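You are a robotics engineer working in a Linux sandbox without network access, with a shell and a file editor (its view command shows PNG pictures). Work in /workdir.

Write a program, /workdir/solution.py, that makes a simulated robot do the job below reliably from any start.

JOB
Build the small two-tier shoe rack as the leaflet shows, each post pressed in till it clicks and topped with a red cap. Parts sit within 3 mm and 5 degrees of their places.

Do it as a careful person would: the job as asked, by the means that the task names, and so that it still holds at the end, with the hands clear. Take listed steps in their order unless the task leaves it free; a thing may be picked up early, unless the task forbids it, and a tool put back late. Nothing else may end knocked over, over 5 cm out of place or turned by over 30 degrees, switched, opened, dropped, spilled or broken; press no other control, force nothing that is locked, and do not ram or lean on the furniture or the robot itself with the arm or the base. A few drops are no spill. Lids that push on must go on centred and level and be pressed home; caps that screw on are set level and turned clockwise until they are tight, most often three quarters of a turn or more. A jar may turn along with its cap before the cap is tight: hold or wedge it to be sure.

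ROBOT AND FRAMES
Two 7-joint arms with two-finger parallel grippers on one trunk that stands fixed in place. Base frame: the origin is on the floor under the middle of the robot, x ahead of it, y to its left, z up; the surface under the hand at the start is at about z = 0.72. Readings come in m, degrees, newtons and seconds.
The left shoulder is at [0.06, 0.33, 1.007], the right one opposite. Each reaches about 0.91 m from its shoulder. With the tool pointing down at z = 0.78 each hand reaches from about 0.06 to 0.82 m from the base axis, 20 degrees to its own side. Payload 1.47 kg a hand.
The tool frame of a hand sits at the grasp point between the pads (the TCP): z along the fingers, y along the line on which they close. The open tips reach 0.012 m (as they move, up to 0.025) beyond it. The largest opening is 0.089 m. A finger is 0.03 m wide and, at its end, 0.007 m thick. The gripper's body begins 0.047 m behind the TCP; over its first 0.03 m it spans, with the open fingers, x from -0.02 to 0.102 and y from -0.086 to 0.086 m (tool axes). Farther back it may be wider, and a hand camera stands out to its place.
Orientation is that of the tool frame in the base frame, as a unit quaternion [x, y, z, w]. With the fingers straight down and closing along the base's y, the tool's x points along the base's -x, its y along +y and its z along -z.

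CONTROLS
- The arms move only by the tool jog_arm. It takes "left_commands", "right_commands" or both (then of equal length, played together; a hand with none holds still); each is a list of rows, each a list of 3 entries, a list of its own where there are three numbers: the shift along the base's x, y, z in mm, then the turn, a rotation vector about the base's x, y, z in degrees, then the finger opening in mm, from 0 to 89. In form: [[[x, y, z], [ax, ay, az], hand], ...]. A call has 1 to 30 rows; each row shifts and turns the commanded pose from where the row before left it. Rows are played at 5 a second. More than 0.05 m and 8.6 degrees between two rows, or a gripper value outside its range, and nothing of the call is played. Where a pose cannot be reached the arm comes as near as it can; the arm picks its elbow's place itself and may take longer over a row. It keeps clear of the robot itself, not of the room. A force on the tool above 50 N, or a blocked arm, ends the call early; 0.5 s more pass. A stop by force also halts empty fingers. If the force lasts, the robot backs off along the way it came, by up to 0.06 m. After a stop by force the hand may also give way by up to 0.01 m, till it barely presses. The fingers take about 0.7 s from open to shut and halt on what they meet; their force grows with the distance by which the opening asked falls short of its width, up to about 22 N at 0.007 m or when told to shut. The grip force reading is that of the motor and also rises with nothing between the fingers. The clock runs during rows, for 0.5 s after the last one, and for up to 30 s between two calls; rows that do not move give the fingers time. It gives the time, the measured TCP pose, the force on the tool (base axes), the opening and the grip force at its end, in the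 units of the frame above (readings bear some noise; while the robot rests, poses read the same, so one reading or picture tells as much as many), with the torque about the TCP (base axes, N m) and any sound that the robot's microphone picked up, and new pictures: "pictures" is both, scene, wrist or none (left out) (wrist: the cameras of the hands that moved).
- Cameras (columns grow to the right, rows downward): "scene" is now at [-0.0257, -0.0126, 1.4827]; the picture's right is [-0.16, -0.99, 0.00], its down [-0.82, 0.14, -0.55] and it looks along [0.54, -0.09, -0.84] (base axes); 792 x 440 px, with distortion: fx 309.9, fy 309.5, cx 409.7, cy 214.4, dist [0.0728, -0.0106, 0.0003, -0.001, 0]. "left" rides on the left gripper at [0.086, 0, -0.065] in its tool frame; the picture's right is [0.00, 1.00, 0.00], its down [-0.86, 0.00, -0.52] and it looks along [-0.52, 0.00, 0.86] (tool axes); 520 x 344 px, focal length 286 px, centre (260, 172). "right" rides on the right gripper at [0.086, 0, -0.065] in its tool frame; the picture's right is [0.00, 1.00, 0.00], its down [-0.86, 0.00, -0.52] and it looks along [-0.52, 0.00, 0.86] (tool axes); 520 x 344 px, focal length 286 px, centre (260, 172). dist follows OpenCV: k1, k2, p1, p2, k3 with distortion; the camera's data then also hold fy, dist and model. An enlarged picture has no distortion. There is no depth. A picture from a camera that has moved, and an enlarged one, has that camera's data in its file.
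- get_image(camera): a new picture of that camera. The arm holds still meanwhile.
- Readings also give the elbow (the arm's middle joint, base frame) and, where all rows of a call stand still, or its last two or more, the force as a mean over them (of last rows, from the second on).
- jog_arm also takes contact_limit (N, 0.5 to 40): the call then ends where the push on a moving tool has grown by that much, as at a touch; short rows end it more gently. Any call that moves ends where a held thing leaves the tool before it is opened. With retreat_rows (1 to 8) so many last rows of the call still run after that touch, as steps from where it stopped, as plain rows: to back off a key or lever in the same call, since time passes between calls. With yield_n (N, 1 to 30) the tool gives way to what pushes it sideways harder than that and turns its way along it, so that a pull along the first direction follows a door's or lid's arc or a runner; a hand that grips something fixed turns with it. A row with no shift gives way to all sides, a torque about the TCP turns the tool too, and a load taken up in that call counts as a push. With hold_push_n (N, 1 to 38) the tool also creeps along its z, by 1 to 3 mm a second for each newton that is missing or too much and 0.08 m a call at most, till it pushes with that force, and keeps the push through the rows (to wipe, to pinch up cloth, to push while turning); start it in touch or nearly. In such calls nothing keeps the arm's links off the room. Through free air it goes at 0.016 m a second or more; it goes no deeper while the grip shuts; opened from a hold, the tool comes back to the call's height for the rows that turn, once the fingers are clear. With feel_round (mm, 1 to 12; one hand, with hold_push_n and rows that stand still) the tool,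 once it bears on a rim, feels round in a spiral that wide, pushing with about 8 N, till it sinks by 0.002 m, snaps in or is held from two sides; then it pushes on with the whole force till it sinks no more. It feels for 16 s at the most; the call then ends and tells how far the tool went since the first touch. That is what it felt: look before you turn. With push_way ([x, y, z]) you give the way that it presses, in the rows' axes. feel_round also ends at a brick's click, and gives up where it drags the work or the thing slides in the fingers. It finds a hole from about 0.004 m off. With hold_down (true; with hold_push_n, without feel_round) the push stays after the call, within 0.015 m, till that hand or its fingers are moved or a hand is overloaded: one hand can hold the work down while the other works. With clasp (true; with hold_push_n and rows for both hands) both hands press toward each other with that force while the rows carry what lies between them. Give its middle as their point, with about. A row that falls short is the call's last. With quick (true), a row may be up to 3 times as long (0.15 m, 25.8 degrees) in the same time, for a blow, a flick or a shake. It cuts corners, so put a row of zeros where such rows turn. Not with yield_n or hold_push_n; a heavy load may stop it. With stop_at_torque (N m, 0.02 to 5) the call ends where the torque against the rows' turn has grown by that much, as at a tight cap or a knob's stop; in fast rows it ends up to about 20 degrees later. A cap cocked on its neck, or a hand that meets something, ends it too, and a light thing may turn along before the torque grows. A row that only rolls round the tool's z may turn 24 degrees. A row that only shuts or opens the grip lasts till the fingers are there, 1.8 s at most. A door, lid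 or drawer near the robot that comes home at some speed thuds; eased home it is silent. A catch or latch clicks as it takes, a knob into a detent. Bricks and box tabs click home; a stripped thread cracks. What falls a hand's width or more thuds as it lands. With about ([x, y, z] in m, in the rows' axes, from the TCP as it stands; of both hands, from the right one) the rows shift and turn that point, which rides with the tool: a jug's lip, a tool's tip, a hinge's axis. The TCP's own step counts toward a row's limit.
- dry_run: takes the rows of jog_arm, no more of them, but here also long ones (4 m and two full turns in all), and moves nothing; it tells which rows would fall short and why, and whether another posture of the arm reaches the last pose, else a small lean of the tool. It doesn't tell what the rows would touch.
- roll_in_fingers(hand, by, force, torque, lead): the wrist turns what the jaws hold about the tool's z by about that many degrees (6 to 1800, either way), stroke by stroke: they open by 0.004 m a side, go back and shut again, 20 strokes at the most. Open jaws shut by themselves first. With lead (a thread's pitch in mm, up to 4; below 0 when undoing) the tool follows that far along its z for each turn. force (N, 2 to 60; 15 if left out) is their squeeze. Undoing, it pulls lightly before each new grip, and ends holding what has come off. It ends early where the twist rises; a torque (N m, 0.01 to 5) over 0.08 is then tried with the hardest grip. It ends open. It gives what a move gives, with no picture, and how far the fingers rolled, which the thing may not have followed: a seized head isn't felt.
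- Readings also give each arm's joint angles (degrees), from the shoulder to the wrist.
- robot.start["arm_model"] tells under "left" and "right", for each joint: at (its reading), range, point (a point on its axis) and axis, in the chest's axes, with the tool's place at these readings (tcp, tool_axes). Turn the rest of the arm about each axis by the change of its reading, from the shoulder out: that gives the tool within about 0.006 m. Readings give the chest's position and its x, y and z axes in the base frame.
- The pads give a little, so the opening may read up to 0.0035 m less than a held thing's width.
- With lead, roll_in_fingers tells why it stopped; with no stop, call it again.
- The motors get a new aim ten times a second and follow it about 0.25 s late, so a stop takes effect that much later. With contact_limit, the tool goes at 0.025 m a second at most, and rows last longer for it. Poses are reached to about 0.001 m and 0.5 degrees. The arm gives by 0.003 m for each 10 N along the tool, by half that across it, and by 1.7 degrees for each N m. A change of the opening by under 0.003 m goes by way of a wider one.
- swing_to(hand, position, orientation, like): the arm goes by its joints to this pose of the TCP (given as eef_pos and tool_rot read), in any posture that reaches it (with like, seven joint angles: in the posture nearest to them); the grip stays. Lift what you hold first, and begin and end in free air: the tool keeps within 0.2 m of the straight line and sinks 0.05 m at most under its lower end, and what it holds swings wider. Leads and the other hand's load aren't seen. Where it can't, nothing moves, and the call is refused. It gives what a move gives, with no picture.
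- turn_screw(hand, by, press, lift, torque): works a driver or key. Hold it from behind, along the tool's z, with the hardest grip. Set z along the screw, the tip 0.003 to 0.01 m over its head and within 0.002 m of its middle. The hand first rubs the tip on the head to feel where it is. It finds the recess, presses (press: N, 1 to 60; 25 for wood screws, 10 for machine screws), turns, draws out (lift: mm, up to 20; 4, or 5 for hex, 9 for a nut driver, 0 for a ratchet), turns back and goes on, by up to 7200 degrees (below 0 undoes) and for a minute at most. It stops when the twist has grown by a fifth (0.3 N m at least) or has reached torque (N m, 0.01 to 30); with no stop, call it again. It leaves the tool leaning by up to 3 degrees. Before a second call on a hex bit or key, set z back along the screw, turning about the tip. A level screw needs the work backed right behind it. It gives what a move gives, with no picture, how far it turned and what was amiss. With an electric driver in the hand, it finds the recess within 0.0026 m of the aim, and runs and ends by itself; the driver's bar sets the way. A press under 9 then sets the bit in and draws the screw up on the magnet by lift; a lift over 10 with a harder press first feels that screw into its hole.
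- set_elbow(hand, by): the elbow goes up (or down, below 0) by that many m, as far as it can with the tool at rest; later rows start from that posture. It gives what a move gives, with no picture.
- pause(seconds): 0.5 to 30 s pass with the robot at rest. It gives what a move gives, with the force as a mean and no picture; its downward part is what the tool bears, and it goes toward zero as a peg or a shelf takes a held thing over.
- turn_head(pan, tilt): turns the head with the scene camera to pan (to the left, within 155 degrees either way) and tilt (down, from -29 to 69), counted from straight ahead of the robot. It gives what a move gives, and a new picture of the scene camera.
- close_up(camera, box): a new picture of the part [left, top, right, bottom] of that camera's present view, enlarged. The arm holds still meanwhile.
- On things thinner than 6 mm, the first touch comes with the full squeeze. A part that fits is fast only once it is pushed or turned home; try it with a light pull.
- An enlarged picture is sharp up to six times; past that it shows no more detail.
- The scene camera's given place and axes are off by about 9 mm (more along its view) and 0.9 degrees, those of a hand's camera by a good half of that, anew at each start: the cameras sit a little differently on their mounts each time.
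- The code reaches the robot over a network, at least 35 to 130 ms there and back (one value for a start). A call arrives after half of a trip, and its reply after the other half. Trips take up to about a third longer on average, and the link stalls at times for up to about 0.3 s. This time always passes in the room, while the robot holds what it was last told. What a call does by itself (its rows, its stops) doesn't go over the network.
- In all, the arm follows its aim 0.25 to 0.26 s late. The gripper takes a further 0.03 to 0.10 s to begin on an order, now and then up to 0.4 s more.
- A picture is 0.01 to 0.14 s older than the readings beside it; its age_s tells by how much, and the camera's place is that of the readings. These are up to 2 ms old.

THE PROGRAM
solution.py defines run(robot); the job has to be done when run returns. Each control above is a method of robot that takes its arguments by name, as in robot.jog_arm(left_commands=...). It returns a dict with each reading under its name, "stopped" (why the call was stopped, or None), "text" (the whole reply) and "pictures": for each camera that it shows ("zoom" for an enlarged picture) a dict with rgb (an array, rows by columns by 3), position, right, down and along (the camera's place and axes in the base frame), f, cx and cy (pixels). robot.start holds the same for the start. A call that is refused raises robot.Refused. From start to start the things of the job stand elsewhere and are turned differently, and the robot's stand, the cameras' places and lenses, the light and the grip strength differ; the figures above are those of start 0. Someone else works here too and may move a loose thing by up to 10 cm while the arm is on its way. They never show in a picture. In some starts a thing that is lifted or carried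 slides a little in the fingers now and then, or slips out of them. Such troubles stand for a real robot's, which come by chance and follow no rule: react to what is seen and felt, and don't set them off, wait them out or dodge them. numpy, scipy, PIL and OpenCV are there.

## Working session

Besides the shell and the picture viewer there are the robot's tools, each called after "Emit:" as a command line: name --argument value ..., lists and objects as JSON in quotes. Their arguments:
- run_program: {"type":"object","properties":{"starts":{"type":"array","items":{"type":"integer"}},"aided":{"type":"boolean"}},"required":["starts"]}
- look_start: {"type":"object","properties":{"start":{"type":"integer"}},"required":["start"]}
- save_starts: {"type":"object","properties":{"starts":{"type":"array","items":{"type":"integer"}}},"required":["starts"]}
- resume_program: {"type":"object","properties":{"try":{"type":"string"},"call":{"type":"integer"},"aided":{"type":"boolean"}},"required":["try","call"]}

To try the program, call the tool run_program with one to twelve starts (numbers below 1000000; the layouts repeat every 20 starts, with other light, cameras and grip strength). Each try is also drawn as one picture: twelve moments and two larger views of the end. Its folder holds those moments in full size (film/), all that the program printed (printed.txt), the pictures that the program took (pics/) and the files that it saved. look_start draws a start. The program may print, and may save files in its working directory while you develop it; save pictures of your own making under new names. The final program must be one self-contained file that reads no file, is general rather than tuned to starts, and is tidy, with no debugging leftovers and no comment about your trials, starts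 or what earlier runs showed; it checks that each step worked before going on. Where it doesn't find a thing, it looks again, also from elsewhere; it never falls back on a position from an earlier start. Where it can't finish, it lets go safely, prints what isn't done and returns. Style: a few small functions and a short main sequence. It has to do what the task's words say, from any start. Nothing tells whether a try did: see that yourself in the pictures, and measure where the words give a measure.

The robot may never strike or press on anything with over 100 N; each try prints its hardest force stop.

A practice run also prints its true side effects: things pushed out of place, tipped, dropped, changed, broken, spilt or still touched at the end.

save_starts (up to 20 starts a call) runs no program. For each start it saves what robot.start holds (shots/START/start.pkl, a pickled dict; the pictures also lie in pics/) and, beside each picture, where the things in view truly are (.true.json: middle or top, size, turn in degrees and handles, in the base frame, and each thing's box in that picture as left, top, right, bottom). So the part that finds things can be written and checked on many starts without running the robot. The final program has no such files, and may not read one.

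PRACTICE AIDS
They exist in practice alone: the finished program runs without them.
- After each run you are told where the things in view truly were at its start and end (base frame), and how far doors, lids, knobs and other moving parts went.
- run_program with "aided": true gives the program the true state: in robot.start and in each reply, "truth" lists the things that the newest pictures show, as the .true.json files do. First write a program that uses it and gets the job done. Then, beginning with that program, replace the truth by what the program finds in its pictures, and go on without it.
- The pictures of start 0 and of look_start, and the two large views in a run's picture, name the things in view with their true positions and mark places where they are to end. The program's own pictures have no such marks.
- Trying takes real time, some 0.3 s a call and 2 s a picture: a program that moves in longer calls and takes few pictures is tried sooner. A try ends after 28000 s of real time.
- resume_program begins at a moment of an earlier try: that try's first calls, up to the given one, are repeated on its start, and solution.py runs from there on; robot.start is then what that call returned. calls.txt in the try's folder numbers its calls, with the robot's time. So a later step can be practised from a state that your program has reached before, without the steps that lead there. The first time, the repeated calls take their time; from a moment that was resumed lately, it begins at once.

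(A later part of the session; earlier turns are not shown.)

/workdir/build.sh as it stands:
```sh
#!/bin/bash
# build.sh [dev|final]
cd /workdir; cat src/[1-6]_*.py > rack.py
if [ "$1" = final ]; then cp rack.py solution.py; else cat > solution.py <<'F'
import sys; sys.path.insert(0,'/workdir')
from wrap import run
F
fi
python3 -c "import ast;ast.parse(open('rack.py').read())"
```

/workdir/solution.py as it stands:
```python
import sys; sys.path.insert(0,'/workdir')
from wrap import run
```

```bash
cd /workdir && cat src/5_plan.py
```

```text
# ---------------------------------------------------------------- choosing grasps and ways

TRAVEL_HEIGHT = 0.215  # of the lowest point of a hand, over the board
ROBOT_FRONT = 0.13     # how far the trunk and the arms' bases stand out
SPINS = [pose(turn=angle * X) for angle in range(0, 360, 15)]


def grasps(part, board, rough):
    """Tool poses from which the part can be gripped, each with a cost for being off its middle.

    Rough ones do only for moving it to a better place.
    """
    kind, axis = part.kind, part.pose[:3, 0]
    yaws, tilts, rolls, shifts = range(0, 360, 15), (0, 12, 24, -12, -24), (0,), (0,)
    if abs(axis[2]) < 0.7:
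        yaws = np.degrees(np.arctan2(axis[1], axis[0])) + np.array([0, 180])
        rolls += (10, -10, 20, -20) * (kind is ROD)
        shifts += (0.02, -0.02) * (kind is RAIL)
        if rough and kind is not CAP:
            shifts += tuple(np.linspace(-1, 1, 11) * (kind.half - 0.008) - kind.pinch)
    if axis[2] < 0.7 and kind in (POST, CAP) or rough:
        tilts += (36, 44, 52, 60)
    fingers = np.vstack([box(*ranges) for ranges in finger_boxes(kind.opening)[:2]])
    depth = -0.002 if part.roll else kind.depth  # a tipped rail is held by its upper half
    tools, costs = [], []
    for yaw, tilt, roll, shift in product(yaws, tilts, rolls, shifts):
        pinch = apply(part.pose, [(kind.pinch + shift) * X])[0]
        tool = shifted(tool_turn(yaw, tilt) @ pose(turn=roll * X), pinch) @ pose(-0.013 * Z)
        tips = apply(tool, fingers * (1, 0, 1))[:, 2].min()
        lift = max(pinch[2] - depth - tips, board + 0.002 - apply(tool, fingers)[:, 2].min())
        tools.append(shifted(tool, lift * (Z - tool[:3, 1] * tool[2, 1])))
        costs.append(20 * abs(shift + kind.pinch * rough))
    return np.array(tools), np.array(costs)


def centred(grip):
    """A part's pose in the tool's frame once the pads have centred it and squared it up."""
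    along = unit(grip[:3, 0] * (1, 0, 1))
    across = max(Y, -Y, np.cross(along, Y), np.cross(Y, along), key=lambda way: way @ grip[:3, 1])
    return pose_of_axes(grip[:3, 3] * (1, 0, 1), along, across, np.cross(along, across))


def righting(part, place):
    """The pose at this place from which a tipped rail topples a quarter turn towards upright."""
    if not part.roll:
        return place
    return shifted(place @ pose(turn={-1: -42, 1: 42, 2: 123}[part.roll] * X), 0.015 * Z)


def equivalents(kind, frames):
    """The poses in which a part of this kind fills these places equally well."""
    turns = SPINS if kind.round else [pose()]
    if kind is ROD:
        turns = turns + [HALF_TURN @ turn for turn in turns]
    return np.array([frame @ turn for frame in frames for turn in turns])


@dataclass
class Plan:
    cost: float
    hand: Hand
    part: Part
    grasp: np.ndarray


class Planner:
    """Weighs tool poses by reach, tilt, twist and the room around the hand."""

    def __init__(self, bench):
        self.bench = bench
        self.balked = []  # tool poses at which the fingers met something unknown
        self.variety = 0  # grows with each setback, so that the next try goes another way
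        self.chance = np.random.default_rng(0)

    def whim(self, count):
        return self.variety * self.chance.random(count)

    def high_enough(self, tools):
        """How far tool poses must rise to pass over the rack."""
        corners = np.vstack([box(*ranges) for ranges in hand_boxes(0.04)])
        return self.bench.board + TRAVEL_HEIGHT - apply(tools, corners)[..., 2].min(-1)

    def ways_out(self, tools, kind, slanted):
        """For each pose, the one just clear of the part's seat, and the one at travel height."""
        clear = shifted(tools, (kind.engage + 0.008) * Z)
        away = tools[..., :3, 2] / np.minimum(tools[..., 2:3, 2], -0.3) if slanted else Z
        return clear, shifted(clear, np.maximum(self.high_enough(clear), 0)[..., None] * away)

    def room(self, hand, tools, opening, balls):
        """The least gap around the hand and the forearm in each pose."""
        boxes = hand_boxes(opening)
        nearest = apply(tools, np.vstack([box(*ranges) for ranges in boxes[4:]])).min(-2)
        over_board, ahead = nearest[:, 2] - self.bench.board - 0.008, nearest[:, 0] - ROBOT_FRONT
        wrist = hand.posture(tools)[0]
        forearm = np.stack([wrist + share * (hand.shoulder + 0.15 * Z - wrist)
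                            for share in (0, 0.12, 0.24)], axis=1)
        tall = balls[balls[:, 2] > self.bench.board + 0.02]
        beside = (norm(forearm[:, :, None] - tall[:, :3], axis=-1) - tall[:, 3]).min((1, 2)) - 0.06
        return np.minimum.reduce([box_gaps(tools, boxes, balls), over_board, ahead, beside])

    def costs(self, hand, stages, opening, balls):
        """The cost of each option, given as poses at its stages; infinite where it can't be done."""
        _, spare, twist = hand.posture(stages)
        tilt = np.degrees(np.arccos(np.clip(-stages[0, :, 2, 2], -1, 1)))
        spare, folded, cost = spare.min(0), spare.max(0), np.full(stages.shape[1], np.inf)
        fine = (spare > 0.006) & (folded < 0.505) & (tilt < 62)
        if fine.any():
            room = np.min([self.room(hand, tools[fine], opening, balls) for tools in stages], axis=0)
            cost[fine] = np.where(room > -0.005, 2 * np.maximum(1 - room / 0.012, 0) ** 2, np.inf)
        strain = np.maximum(1 - spare / 0.035, 0) ** 2 + np.maximum((folded - 0.46) / 0.045, 0) ** 2
        other_arm = norm(stages[0, :, :2, 3] - hand.shoulder[:2] * (1, -1), axis=-1)
        strain += np.maximum((0.3 - other_arm) / 0.06, 0) ** 2
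        return cost + tilt / 40 + strain - 0.4 * spare + 0.2 + 0.7 * (twist[0] / 180) ** 6

    def approaches(self, hand, tools, kind, balls):
        """For each tool pose its cost and the poses on the better way out."""
        options = []
        for slanted in (False, True):
            clear, high = self.ways_out(tools, kind, slanted)
            stages = np.array([tools, clear, (2 * clear + high) / 3, (clear + 2 * high) / 3, high])
            options.append((self.costs(hand, stages, kind.opening, balls) + 0.05 * slanted, high))
            if options[0][0].min() < 0.6 and len(tools) > 1:
                break
        costs, highs = (np.array(values) for values in zip(*options))
        return costs.min(0), clear, highs[costs.argmin(0), np.arange(len(tools))]

    def landing(self, hand, part, grip, goals, near=None):
        """The best tool pose that puts the part at one of the goals: cost, pose, clear, high."""
        tools = goals @ inv(grip)
        tools = tools[tools[:, 2, 2] < -0.45]
        if not len(tools):
            return np.inf, None, None, None
        costs, clear, high = self.approaches(hand, tools, part.kind, self.bench.balls(but=part))
        if near is not None:
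            costs = costs + [norm(turn_between(near, tool)) / 60 for tool in tools]
        best = costs.argmin()
        return costs[best], tools[best], clear[best], high[best]

    def plan(self, parts, goals, hands, rough=False):
        """The best way to bring one of the parts to one of the goals, or None."""
        options = []
        for hand, part in product(hands, parts):
            tools, extra = grasps(part, self.bench.board, rough)
            extra = extra + 1.5 * distance(part.pose, goals[0]) + self.whim(len(tools))
            for balked in self.balked:
                near = norm(tools[:, :3, 3] - balked[:3, 3], axis=1) < 0.06
                extra += 2 * near * (tools[:, :3, 1] @ balked[:3, 1]) ** 4
            costs = extra + self.approaches(hand, tools, part.kind, self.bench.balls(but=part))[0]
            options += [Plan(cost, hand, part, tool) for cost, tool in zip(costs, tools)
                        if np.isfinite(cost)]
        best, weighed = None, {}
        for option in sorted(options, key=lambda option: option.cost):
            if best and option.cost > best.cost:
                break
            grip = inv(option.grasp) @ option.part.pose
            key = (option.hand, *np.round(grip[:3, 0], 1), *np.round(grip[:3, 3], 2))
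            if key not in weighed:
                weighed[key] = self.landing(option.hand, option.part, grip, goals)[0]
            option.cost += weighed[key]
            if option.cost < (best.cost if best else np.inf):
                best = option
        return best

    def touch(self, part, shift, hands):
        """The best way to set the shut fingertips on a part's top and slide them, or None."""
        shut, balls = Part(replace(part.kind, opening=0), part.pose), self.bench.balls(but=part)
        top, best = np.vstack(part.bodies())[:, 2].max(), None
        for along, lean in product((0,) if part.kind is CAP else (0, 0.25, -0.25), (0, 15, 30, 45)):
            spot = (*apply(part.pose, [along * part.kind.half * X])[0, :2], top)
            tools = np.array([shifted(tool_turn(yaw) @ pose(turn=lean * axis), spot)
                              for yaw in range(0, 360, 15) for axis in (Y, -Y, X, -X)])
            tools = np.array([tool @ pose(np.sign(tool[2, :3].round(3)) * (0.014, 0.007, 0.025))
                              for tool in tools])  # the fingertips' lowest edge goes there
            costs = np.max([[self.approaches(hand, shifted(tools, way), shut.kind, balls)[0]
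                             for hand in hands] for way in (0 * Z, shift)], axis=0)
            hand, k = np.unravel_index(costs.argmin(), costs.shape)
            if costs.min() < (best.cost if best else np.inf):
                best = Plan(costs.min(), hands[hand], shut, tools[k])
            if costs.min() < 3:
                break
        return best

    def way_clear(self, part):
        """The shift that gives a crowded part lying on the board the most room, or None."""
        if part.pose[2, 3] > self.bench.board + part.kind.radius + 0.003:
            return None
        shifts, balls = 0.03 * np.roll(ring(), -1, axis=1), self.bench.balls(but=part)
        gaps = np.array([box_gaps(np.array([shifted(part.pose, share * shift) for shift in shifts]),
                                  part.kind.bulk, balls) for share in (0, 0.3, 0.6, 1)])
        gain = (np.minimum(gaps[-1], 0.065) - gaps[0]) * (gaps.min(0) > gaps[0] - 0.002)
        return shifts[gain.argmax()] if gain.max() > 0.005 else None

    def viewpoints(self, hand, point, part=None, standoff=0.3, unlike=()):
        """Tool poses at travel height whose camera looks at the point, with their costs."""
        cameras = np.array([tool_turn(yaw, tilt) @ HAND_CAMERA
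                            for yaw in range(0, 360, 30) for tilt in (-12, 0, 15, 30)])
        sight = cameras[:, :3, 2]
        tools = shifted(cameras, point - cameras[:, :3, 3] - standoff * sight) @ inv(HAND_CAMERA)
        tools = shifted(tools, np.maximum(self.high_enough(tools), 0)[:, None] * sight / sight[:, 2:])
        balls = self.bench.balls(part)
        costs = self.costs(hand, tools[None], WIDE_OPEN, balls + (0, 0, 0, 0.01))
        slant = np.degrees(np.arccos(-sight[:, 2]))
        for view in unlike:
            costs += 4 * (sight @ unit(point - view.pose[:3, 3]) > 0.92)
        for weight, length in ((1, standoff + 0.01), (0.5, 0.5)) if part is not None else ():
            line = [((-0.008, 0.008), (-0.008, 0.008), (0, length))]
            costs += weight * (box_gaps(tools @ HAND_CAMERA, line, balls) < 0.004)
        if part is not None and part.kind is POST and part.stands:
            costs += np.maximum(30 - slant, 0) / 8
        elif part is not None and part.kind is CAP or standoff > 0.3:
            costs += slant / 25
        return tools, costs + self.whim(len(tools))

    def way(self, hand, end, load=None):
        """Targets that bring the hand, and its load, safely to the end."""
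        start, balls = hand.pose, self.bench.balls(but=load and load.part)
        vias = [(*apply(self.bench.rack, [(x, y, 0)])[0, :2], max(start[2, 3], end[2, 3]) + up)
                for up in (0, 0.07, 0.14) for x in (0, -0.2, 0.06) for y in (0, -0.24, 0.24)]
        ways = sorted(([shifted(tool, via - tool[:3, 3]) for tool in (start, end)] + [end]
                       for via in vias),
                      key=lambda way: distance(start, way[0]) + distance(way[0], end))
        best = -np.inf, None
        for way in [[end]] + ways:
            poses = hand.route(way, 0.02)
            gaps = self.room(hand, poses, float(hand.reading("opening")), balls)
            if load:
                gaps = np.minimum(gaps, box_gaps(poses @ load.grip, load.part.kind.bulk, balls))
            margins = np.minimum(gaps, hand.posture(poses)[1] + 0.012)
            best = max(best, (margins.min(), way), key=lambda option: option[0])
            if best[0] > min(0.018, margins[0] - 0.003, margins[-1] - 0.003):
                break
        return best[1]
```

```bash
cd /workdir && cat src/6_job.py
```

```text
# ---------------------------------------------------------------- the job

ATTEMPTS = 12  # setbacks allowed for one seat
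OVERLOADS = 4  # stops by force allowed in all
HEAD_POSES = ((0, 55), (25, 50), (-25, 50), (0, 40), (0, 66))


@dataclass
class Load:
    """A part in the fingers."""
    hand: Hand
    part: Part
    grip: np.ndarray   # its pose in the tool's frame
    place: np.ndarray  # where it lay
    grasp: np.ndarray  # the tool's pose as it was gripped


class Builder:
    def __init__(self, robot):
        self.rig = Rig(robot)
        self.bench = Bench(self.rig)
        self.planner = Planner(self.bench)
        self.load = None

    def hand_near(self, frame):
        return self.rig.hand("left" if frame[1, 3] > 0 else "right")

    def travel(self, hand, end):
        """Brings one hand to a pose at travel height, with the other one out of the way."""
        for other in self.rig.hands:
            if other is not hand:
                self.park(other)
        arrived = hand.move(*self.planner.way(hand, end, self.load))
        self.check_load()
        if not arrived:
            raise Setback("the arm was stopped on its way")

    def rise(self, hand, margin=0):
        lift = self.planner.high_enough(hand.pose) + margin
        if lift > 0.005:
            hand.move(shifted(hand.pose, lift * Z), step=0.02)

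    def park(self, hand):
        for _ in range(2):
            if distance(hand.pose, hand.rest) > 0.03:
                self.rise(hand)
                hand.move(*self.planner.way(hand, hand.rest))
                if distance(hand.pose, hand.rest) < 0.2:  # a swing by the joints needs room
                    hand.unfold()

    def check_load(self):
        if self.load and self.load.hand.reading("opening") < 0.003:
            hand, kind, self.load = self.load.hand, self.load.part.kind, None
            hand.fingers(kind.opening)
            raise Setback(f"a {kind.name} has slipped out")

    def rack_view(self, camera, extra=()):
        corners = apply(self.bench.rack, box((-0.13, 0.13), (-0.165, 0.165), (0, 0.2)))
        return self.bench.note_clutter(self.rig.view(camera, [*corners, *extra]), rack=False)

    def locate_rack(self, first):
        """Turns the head, from this one of its poses on, until it finds the lower tier; faces that."""
        bench, rig = self.bench, self.rig
        for pan, tilt in np.roll(HEAD_POSES, -first, axis=0).tolist():
            rig.call("turn_head", pan=pan, tilt=tilt)
            whole = View(rig.pictures["scene"], pose())
            middle = whole.point_at(whole.centre, BOARD_HEIGHT)
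            view = rig.view("scene", box((-0.3, 0.3), (-0.45, 0.45), (0,)) + middle)
            if bench.find_rack(view, grid(middle, 0.33, 0.45, BOARD_HEIGHT + 0.012)):
                bench.origin = bench.rack
                bearing = np.degrees(np.arctan2(bench.rack[1, 3], bench.rack[0, 3]))
                rig.call("turn_head", pan=20 * int(bearing / 20), tilt=55)
                return bench.find_leaflet(rig.view("scene", bench.area()))
        raise Setback("the lower tier was not found")

    def prepare(self, setbacks):
        """Clears the view, finds the rack and calibrates the three cameras on it."""
        bench, rig = self.bench, self.rig
        for hand in rig.hands:
            here = hand.pose
            hand.move(shifted(here, (min(0.4 - here[0, 3], 0), 0, max(1.07 - here[2, 3], 0))))
            hand.unfold()
        rig.mounts = {camera: pose() for camera in rig.mounts}
        self.locate_rack(first=setbacks)
        views = [self.rack_view("scene")]
        for hand in rig.hands:
            views += self.views_round_rack(hand)
        self.park(rig.hands[-1])
        slack = {"left": (0.005, 0.5), "right": (0.005, 0.5), "scene": (0.01, 1)}
        if bench.calibrate(views, slack, (0.015, 0.015, 0.0003, 0.02, 0.02, 2),
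                           (0.03, 0.006, 0.004, 0.002, 0.0012, 0.0012),
                           [bench.rack_edges(view) for view in views]) < 0.65:
            raise Setback("the cameras do not agree on the rack")
        bench.origin = bench.rack
        bench.find_leaflet(rig.view("scene", bench.area()))

    def views_round_rack(self, hand):
        """Pictures of the rack from all round, by turns slanted and from above."""
        tools, costs = self.planner.viewpoints(hand, self.bench.rack[:3, 3] + 0.02 * Z)
        twists, tilts = hand.posture(tools)[2], np.degrees(np.arcsin(tools[:, 2, 0]))
        views = []
        for twist, tilt in ((-130, -12), (-65, 30), (0, -12), (65, 30), (130, -12)):
            unlike = abs(twists - twist) / 40 + abs(tilts - tilt) / 12
            self.travel(hand, tools[np.argmin(costs + unlike)])
            views.append(self.rack_view(hand.side))
        return views

    def look_around(self, kind, thorough):
        """Surveys the bench with the scene camera and, while such parts are missing, the hands'."""
        bench = self.bench
        for hand in self.rig.hands:
            self.park(hand)
        for sideways in ((-0.62, 0.02), (-0.08, 0.56)):
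            bench.survey(self.rig.view("scene", bench.area(sideways)), kind)
        for y, x in product((-0.42, -0.22, 0, 0.22, 0.42), (-0.12, 0.08)):
            if not bench.loose_parts(kind) or thorough and bench.missing(kind):
                spot = bench.origin @ pose((x, y, 0))
                hand = self.face(self.hand_near(spot), spot[:3, 3], standoff=0.4)
                if hand:
                    bench.survey(self.rig.view(hand.side, apply(spot, box(*[(-1, 1)] * 3))), kind)

    def face(self, preferred, point, near=None, **options):
        """Points a hand's camera at a spot. Gives the hand that did, or None if neither can."""
        near, choices = preferred.pose if near is None else near, []
        for hand in self.rig.hands:
            tools, costs = self.planner.viewpoints(hand, point, **options)
            turns = [norm(turn_between(near, tool)) / 120 for tool in tools]
            costs += turns if hand is preferred else 2
            choices.append((costs.min(), hand, tools[costs.argmin()]))
        cost, hand, tool = min(choices, key=lambda choice: choice[0])
        if np.isfinite(cost):
            hand.asked = WIDE_OPEN
            with suppress(Setback):  # a picture from short of that pose may do as well
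                self.travel(hand, tool)
            return hand
        return None

    def part_view(self, camera, part, margin=0.015):
        corners = np.vstack([part.balls()[:, :3] + shift for shift in box(*[(-1, 1)] * 3)
                             * (part.kind.radius + margin)])
        return self.bench.note_clutter(self.rig.view(camera, corners), but=part)

    def examine(self, part, hand, grasp):
        """Takes a close look at the part from two sides before it is gripped."""
        views = []
        for _ in range(2):
            hand = self.face(hand, part.pose[:3, 3], grasp, part=part, unlike=views)
            if not hand:
                raise Setback(f"no way to look at a {part.kind.name}")
            views.append(self.part_view(hand.side, part, 0.025))
        seen = pin_down(part, views, self.rig.pictures["scene"]["position"], self.bench.board)
        if seen and (part.kind is not RAIL or notch_evidence(seen.pose, views) > 0.3):
            part.pose = seen.pose
            return
        self.bench.loose.remove(part)
        self.bench.refuted.append(part)
        raise Setback("a rail shows no notches" if seen else f"a {part.kind.name} is not where it was")

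    def still_there(self, hand, part):
        """A last look before the fingers go down. A rod's tips show only to the scene camera."""
        camera, slack = ("scene", 0.003) if part.kind is ROD else (hand.side, 0.001)
        views = [self.part_view(camera, part)]
        frame = fit(part.shape, part.pose, views, (slack,) * 3 + (0.5,) * 3)
        hidden = part.kind is ROD and not any(views[0].shows(end[None]) for end in part.spine()[::2])
        return hidden or support(part.shape, frame, views) > 0.5

    def hover(self, plan):
        """Brings the fingers to just above a planned grasp. Gives the two poses on the way out."""
        hand, part = plan.hand, plan.part
        _, (clear,), (high,) = self.planner.approaches(hand, plan.grasp[None], part.kind,
                                                       self.bench.balls(but=part))
        hand.asked = part.kind.opening
        self.travel(hand, high)
        above = shifted(plan.grasp, 0.03 * Z)
        hand.move(clear if clear[2, 3] > above[2, 3] else above, step=0.025)
        hand.settle(above)
        return clear, high

    def press_on(self, part, force, shift=0 * Z):
        """Presses, and slides, the shut fingertips on a part. Tells whether it lay at that height."""
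        plan = self.planner.touch(part, shift, self.rig.hands)
        if not plan:
            return False
        hand, way_out = plan.hand, self.hover(plan)
        touched = not hand.lower(0.035, force=3, step=0.002)
        while touched and hand.press(force, slide=shift):
            shift = 0 * Z
        level = hand.pose[2, 3] < plan.grasp[2, 3] + 0.0025
        slid = (hand.pose - plan.grasp)[:3, 3] * (1, 1, 0)
        hand.move(*[shifted(tool, slid) for tool in way_out], step=0.025)
        return touched and level

    def draw_aside(self, part):
        """Slides a part that lies too close to something into the open, if there is a way."""
        shift = self.planner.way_clear(part)
        if shift is not None:
            self.press_on(part, 4, shift)

    def pick(self, plan):
        hand, part, grasp = plan.hand, plan.part, plan.grasp
        kind = part.kind
        clear, high = self.hover(plan)
        if not self.still_there(hand, part):
            hand.move(high, step=0.025)
            raise Setback(f"a {kind.name} has moved")
        if not hand.lower(0.03, force=4, step=0.003):
            hand.move(shifted(hand.pose, 0.001 * Z))
        self.bench.loose.remove(part)
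        if hand.pose[2, 3] - grasp[2, 3] <= kind.slack:
            hand.fingers(0)
        if hand.asked or not hand.holds(part):
            self.planner.balked.append(grasp)
            hand.fingers(kind.opening)
            hand.move(clear, high, step=0.025)
            self.draw_aside(part)
            raise Setback(f"the fingers got no hold on a {kind.name}")
        self.bench.taken.append(Part(kind, part.pose))
        self.load = Load(hand, part, centred(inv(hand.pose) @ part.pose), part.pose, hand.pose)
        hand.move(clear, step=0.008)
        hand.move(high, step=0.025)
        self.check_load()

    def measure_load(self):
        """Sees how the part sits in the fingers, and whether the rack has moved."""
        hand, part, grip = self.load.hand, self.load.part, self.load.grip
        kind, tool = part.kind, hand.pose
        part.pose = tool @ grip
        views = [self.rack_view("scene", part.balls()[:, :3] + 0.03 * Z), self.rack_view(hand.side)]
        for view in views:
            view.cluttered |= view.mask_of(part.bodies(), 4)
        self.bench.follow_rack(views)
        views = views[:1] + ([] if kind is ROD else [self.part_view(hand.side, part)])
        for view in views:
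            self.bench.note_clutter(view, steel=kind is ROD)
        part.pose, share = held_pose(kind, tool, grip, views)
        self.check_load()
        if share < 0.35 or not hand.holds(part):
            raise Setback(f"the {kind.name} in the fingers was not made out")
        was_lying = not Part(kind, self.load.place).stands
        if (kind is RAIL and notch_evidence(part.pose, views) < -0.2 or kind is POST and was_lying
                and held_pose(kind, tool, grip @ HALF_TURN, views)[1] > share + 0.08):
            raise Setback(f"the {kind.name} is the wrong way round")
        self.load.grip = inv(tool) @ part.pose

    def landing(self, frame, near=None):
        """The tool poses that bring the held part to this pose: at it, just clear, and high above."""
        load = self.load
        goals = equivalents(load.part.kind, [frame])
        cost, *poses = self.planner.landing(load.hand, load.part, load.grip, goals, near)
        if not np.isfinite(cost):
            raise Setback(f"the {load.part.kind.name} cannot be brought to its place as it is held")
        return poses

    def set_in(self, seat):
        """Puts the held part into a seat of the rack. Tells whether it went all the way home."""
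        hand, kind, bench = self.load.hand, self.load.part.kind, self.bench
        in_sight = tool_turn(180) if kind is CAP else None  # the gripper then hides it least
        for attempt in range(2 if kind is CAP else 4):  # a cap that catches tilts in the fingers
            tool, clear, high = self.landing(bench.rack @ kind.seats[seat], in_sight)
            aside = (bench.rack[:3, 3] - tool[:3, 3]) * (0, 0.35, 0) * (kind is POST)
            self.travel(hand, shifted(high, aside))
            self.measure_load()
            tool, clear, high = self.landing(bench.rack @ kind.seats[seat], hand.pose)
            self.travel(hand, high)
            self.rig.sounds.clear()
            hand.settle(shifted(tool, (kind.engage + 0.004) * Z))
            self.check_load()
            home = self.slides_in(tool, feel=attempt > 0) and self.pressed_home(tool)
            if home or not self.comes_free(clear):
                self.release(clear, high)
                return home
            hand.move(high, step=0.008)
            self.check_load()
        raise Setback(f"a {kind.name} would not go in")

    def slides_in(self, tool, feel):
        """Lowers the held part gently to near this tool pose, easing it in where it catches."""
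        hand, kind = self.load.hand, self.load.part.kind

        def caught():
            short = hand.pose[2, 3] - tool[2, 3] > (0.004 if kind is ROD else 0.006)
            return short and not self.rig.clicked()

        if hand.lower(0.012, force=kind.push - 2, step=0.001):
            hand.lower(kind.engage - 0.007, force=kind.push - 1, step=0.002)
        for ease in (False, True, True):
            if ease and caught():
                hand.press(kind.push, slide=self.way_to_give())
            sinking = True
            while caught() and sinking:
                sinking = hand.press(kind.push)
        if caught() and feel and kind is not ROD:
            hand.press(kind.push, feel_round=3)
        return not caught()

    def way_to_give(self):
        """How a caught part should shift: as a chamfer pushes it; a rod also away from its high end."""
        hand = self.load.hand
        shift = np.clip(0.0004 * hand.reading("contact_force") * (1, 1, 0), -0.002, 0.002)
        if self.load.part.kind is ROD:
            axis = (hand.pose @ self.load.grip)[:3, 0]
            lever = axis @ np.cross(Z, hand.reading("ft_torque"))
            shift -= 0.003 * np.clip(lever / 0.12, -1, 1) * axis
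        return shift

    def pressed_home(self, tool):
        hand, kind = self.load.hand, self.load.part.kind
        for force in (kind.push, 2 * kind.push):
            hand.press(force)
            if self.rig.clicked() or kind is not POST and hand.pose[2, 3] - tool[2, 3] < 0.0025:
                return True
        return False

    def comes_free(self, clear):
        """Lifts the held part bit by bit. Where it has jammed, the rack is let down again."""
        hand = self.load.hand
        for _ in range(int((clear[2, 3] - hand.pose[2, 3]) / 0.008) + 1):
            hand.play([(0.004 * Z, 0 * Z)] * 2 + [(0 * Z, 0 * Z)] * 3)
            if hand.reading("mean force")[2] < -2.5:
                hand.lower(0.03, force=6, step=0.002)
                return False
        return True

    def release(self, clear, high):
        """Takes the weight off the part, opens the fingers and rises."""
        hand, kind, self.load = self.load.hand, self.load.part.kind, None
        hand.play([(0.00025 * max(hand.reading("contact_force")[2] - 1, 0) * Z, 0 * Z)])
        hand.fingers(kind.opening)
        if abs(hand.pose[2, 1]) > 0.6:  # the part leans on the lower finger
            hand.move(hand.pose @ pose(-0.018 * Z), step=0.003)
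        hand.move(shifted(hand.pose, (clear[2, 3] - hand.pose[2, 3]) * Z), high, step=0.02)

    def set_down(self, place):
        """Lays the held part down in this pose."""
        hand, part, grip = self.load.hand, self.load.part, self.load.grip
        tool, clear, high = self.landing(place, self.load.grasp)
        self.travel(hand, high)
        hand.settle(clear)
        hand.lower(clear[2, 3] - tool[2, 3] + 0.016, force=3, step=0.002)
        self.bench.loose.append(Part(part.kind, hand.pose @ grip))
        self.release(clear, high)

    def put_back(self):
        """Lays a held part back as it lay; a cap, which may topple and roll, away from the edge."""
        load = self.load
        if not load:
            return
        self.rise(load.hand, margin=0.025)
        spots = self.free_places(load.part)[::3] if load.part.kind is CAP else []
        for spot in spots + [load.place]:
            with suppress(Setback):
                return self.set_down(shifted(load.place, (spot - load.place)[:3, 3] * (1, 1, 0)))
            if not self.load:
                return
        load.grip = inv(load.grasp) @ load.place  # as it was gripped, if not as it was last seen
        self.set_down(load.place)

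    def free_places(self, part):
        """Poses in which the part could rest on the board, roomy ones near the rack first."""
        kind, origin = part.kind, self.bench.origin
        spots = box(np.arange(-0.18, 0.1, 0.0175), np.arange(-0.35, 0.36, 0.035), (kind.radius,))
        frames = np.array([pose(spot, yaw * Z) for spot in spots for yaw in (0, 90)])
        ends = apply(frames, [-kind.half * X, kind.half * X])[..., 0]
        front = -0.12 if kind is CAP else -0.2
        frames = origin @ frames[(ends.min(1) > front) & (ends.max(1) < 0.125)]
        gaps = box_gaps(frames, kind.bulk, self.bench.balls(but=part))
        remote = norm(frames[:, :2, 3] - apply(origin, [-0.16 * X])[0, :2], axis=1)
        places = []
        for k in np.argsort(0.05 * remote - np.minimum(gaps, 0.03)):
            apart = all(distance(frames[k], place) > 0.1 for place in places)
            if gaps[k] > 0.012 and len(places) < 5 and apart:
                places.append(frames[k])
        stances = [pose(), HALF_TURN] + [UPRIGHT] * (kind is CAP)
        return [place @ stance for place in places for stance in stances]

    def choose(self, part, goals):
        """A plan that brings the part to one of the goals, or else to a place on the way there."""
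        hands, kind = self.rig.hands, part.kind
        best = self.planner.plan([part], goals, hands), None
        cost = best[0].cost if best[0] else np.inf
        self.bench.loose.remove(part)
        for place in self.free_places(part) if cost > 4 else []:
            onward = self.planner.plan([Part(kind, place)], goals, hands)
            stop = righting(part, place)
            first = onward and self.planner.plan([part], equivalents(kind, [stop]), hands, True)
            if first and first.cost + onward.cost + 1 < cost:
                best, cost = (first, stop), first.cost + onward.cost + 1
        if best[0] is None:
            self.draw_aside(part)
            raise Setback(f"a {kind.name} lies where the fingers cannot take it")
        self.bench.loose.append(part)
        return best

    def confirm(self, hand, kind, seat):
        """Looks, from up to three sides, whether a seat is filled; measures the rack anew with it."""
        bench, entry = self.bench, (kind, seat)
        bench.built += [entry] * (entry not in bench.built)
        bench.doubtful.discard(entry)
        point = (bench.rack @ kind.seats[seat])[:3, 3] - 0.04 * Z * (kind is POST)
        for turn in (0, 120, 120):
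            hand = self.face(hand, point, pose(turn=turn * Z) @ hand.pose) or hand
            views = [self.rack_view("scene"), self.rack_view(hand.side)]
            if bench.follow_rack(views) > 0.8:
                bench.calibrate(views, {"scene": (0.001, 0.1)}, FLAT_SLACK, (0.002, 0.0012))
            if bench.seated(kind, seat, views) > 0.5:
                return True
        bench.built.remove(entry)
        bench.doubtful.add(entry)
        return False

    def add_part(self, kind, seat):
        """Takes one part a stage further: into its seat or, where need be, to a better place."""
        parts = self.bench.loose_parts(kind)
        if not parts:
            self.bench.refuted.clear()
            raise Setback(f"no {kind.name} was found")
        parts = [part for part in parts if self.bench.on_rack(part)] or parts
        goals = equivalents(kind, [self.bench.rack @ kind.seats[seat]])
        plan = self.planner.plan(parts, goals, self.rig.hands)
        part = plan.part if plan else parts[0]
        self.examine(part, plan.hand if plan else self.hand_near(part.pose), plan and plan.grasp)
        plan, stop = self.choose(part, goals)
        self.pick(plan)
        if stop is not None:
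            return self.set_down(stop)
        self.bench.doubtful.add((kind, seat))
        if not (self.set_in(seat) and self.confirm(plan.hand, kind, seat)):
            raise Setback(f"a {kind.name} does not sit in its place")

    def review(self):
        """Checks the record of what is built: from afar, then closely, and in doubt by touch."""
        bench = self.bench
        for hand in self.rig.hands:
            self.park(hand)
        views = [self.rack_view("scene")]
        bench.follow_rack(views)
        for kind, seat in bench.uppermost():
            if bench.seated(kind, seat, views) < 0.45:
                self.confirm(self.hand_near(kind.seats[seat]), kind, seat)
        while bench.doubtful:
            kind, seat = bench.doubtful.pop()
            if self.press_on(Part(kind, bench.rack @ kind.seats[seat]), 1.5 * kind.push):
                bench.built.append((kind, seat))

    def persist(self, step):
        """Runs step(number of setbacks so far) until it gets through, or has failed too often."""
        for setbacks in range(ATTEMPTS + 1):
            self.planner.variety = min(0.3 * setbacks, 1.5)
            try:
                self.put_back()
                return step(setbacks)
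            except Setback as setback:
                if setbacks == ATTEMPTS or self.rig.overloads > OVERLOADS:
                    raise
                print(f"Trying again: {setback}.")

    def fill(self, kind, seat, setbacks):
        """Works at one seat for as long as it is the next, looking round first where that is due."""
        if setbacks or seat == 0 or not self.bench.loose_parts(kind):
            self.review()
            if self.bench.next_seat() == (kind, seat):
                self.look_around(kind, thorough=kind is POST or setbacks > 0)
        for _ in range(3):
            if self.bench.next_seat() != (kind, seat):
                return
            self.add_part(kind, seat)

    def build(self):
        self.persist(self.prepare)
        for _ in range(2 * sum(len(kind.seats) for kind in STEPS)):
            if not self.bench.next_seat():
                self.persist(lambda _: self.review())
            if not self.bench.next_seat():
                return
            self.persist(partial(self.fill, *self.bench.next_seat()))

    def finish(self):
        """Leaves the hands empty and clear, and says how far the job got."""
        with suppress(Setback):
            self.put_back()
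        if self.load:
            hand, above = self.load.hand, shifted(self.load.grasp, 0.2 * Z)
            hand.move(above)
            hand.lower(0.2, force=3, step=0.004)
            self.release(above, above)
        for hand in self.rig.hands if self.bench.origin is not None else ():
            self.park(hand)
        left = [f"{len(self.bench.open_seats(kind))} {kind.name}(s)" for kind in STEPS
                if self.bench.open_seats(kind)]
        print("Not fitted: " + ", ".join(left) if left else "The shoe rack is built.")


def run(robot):
    builder = Builder(robot)
    try:
        builder.build()
    except Setback as reason:
        print(f"Stopped: {reason}.")
    builder.finish()
```

```bash
cd /workdir && ./build.sh final && cp solution.py final_039.py && rm -rf src_039 && cp -r src src_039 && awk 'length>104' src/*.py; python3 -m pyflakes solution.py 2>&1 | head; wc -l solution.py; grep -n "open(\|pickle\|truth" solution.py | head
```

```text
python3.13: No module named pyflakes
1866 solution.py
```

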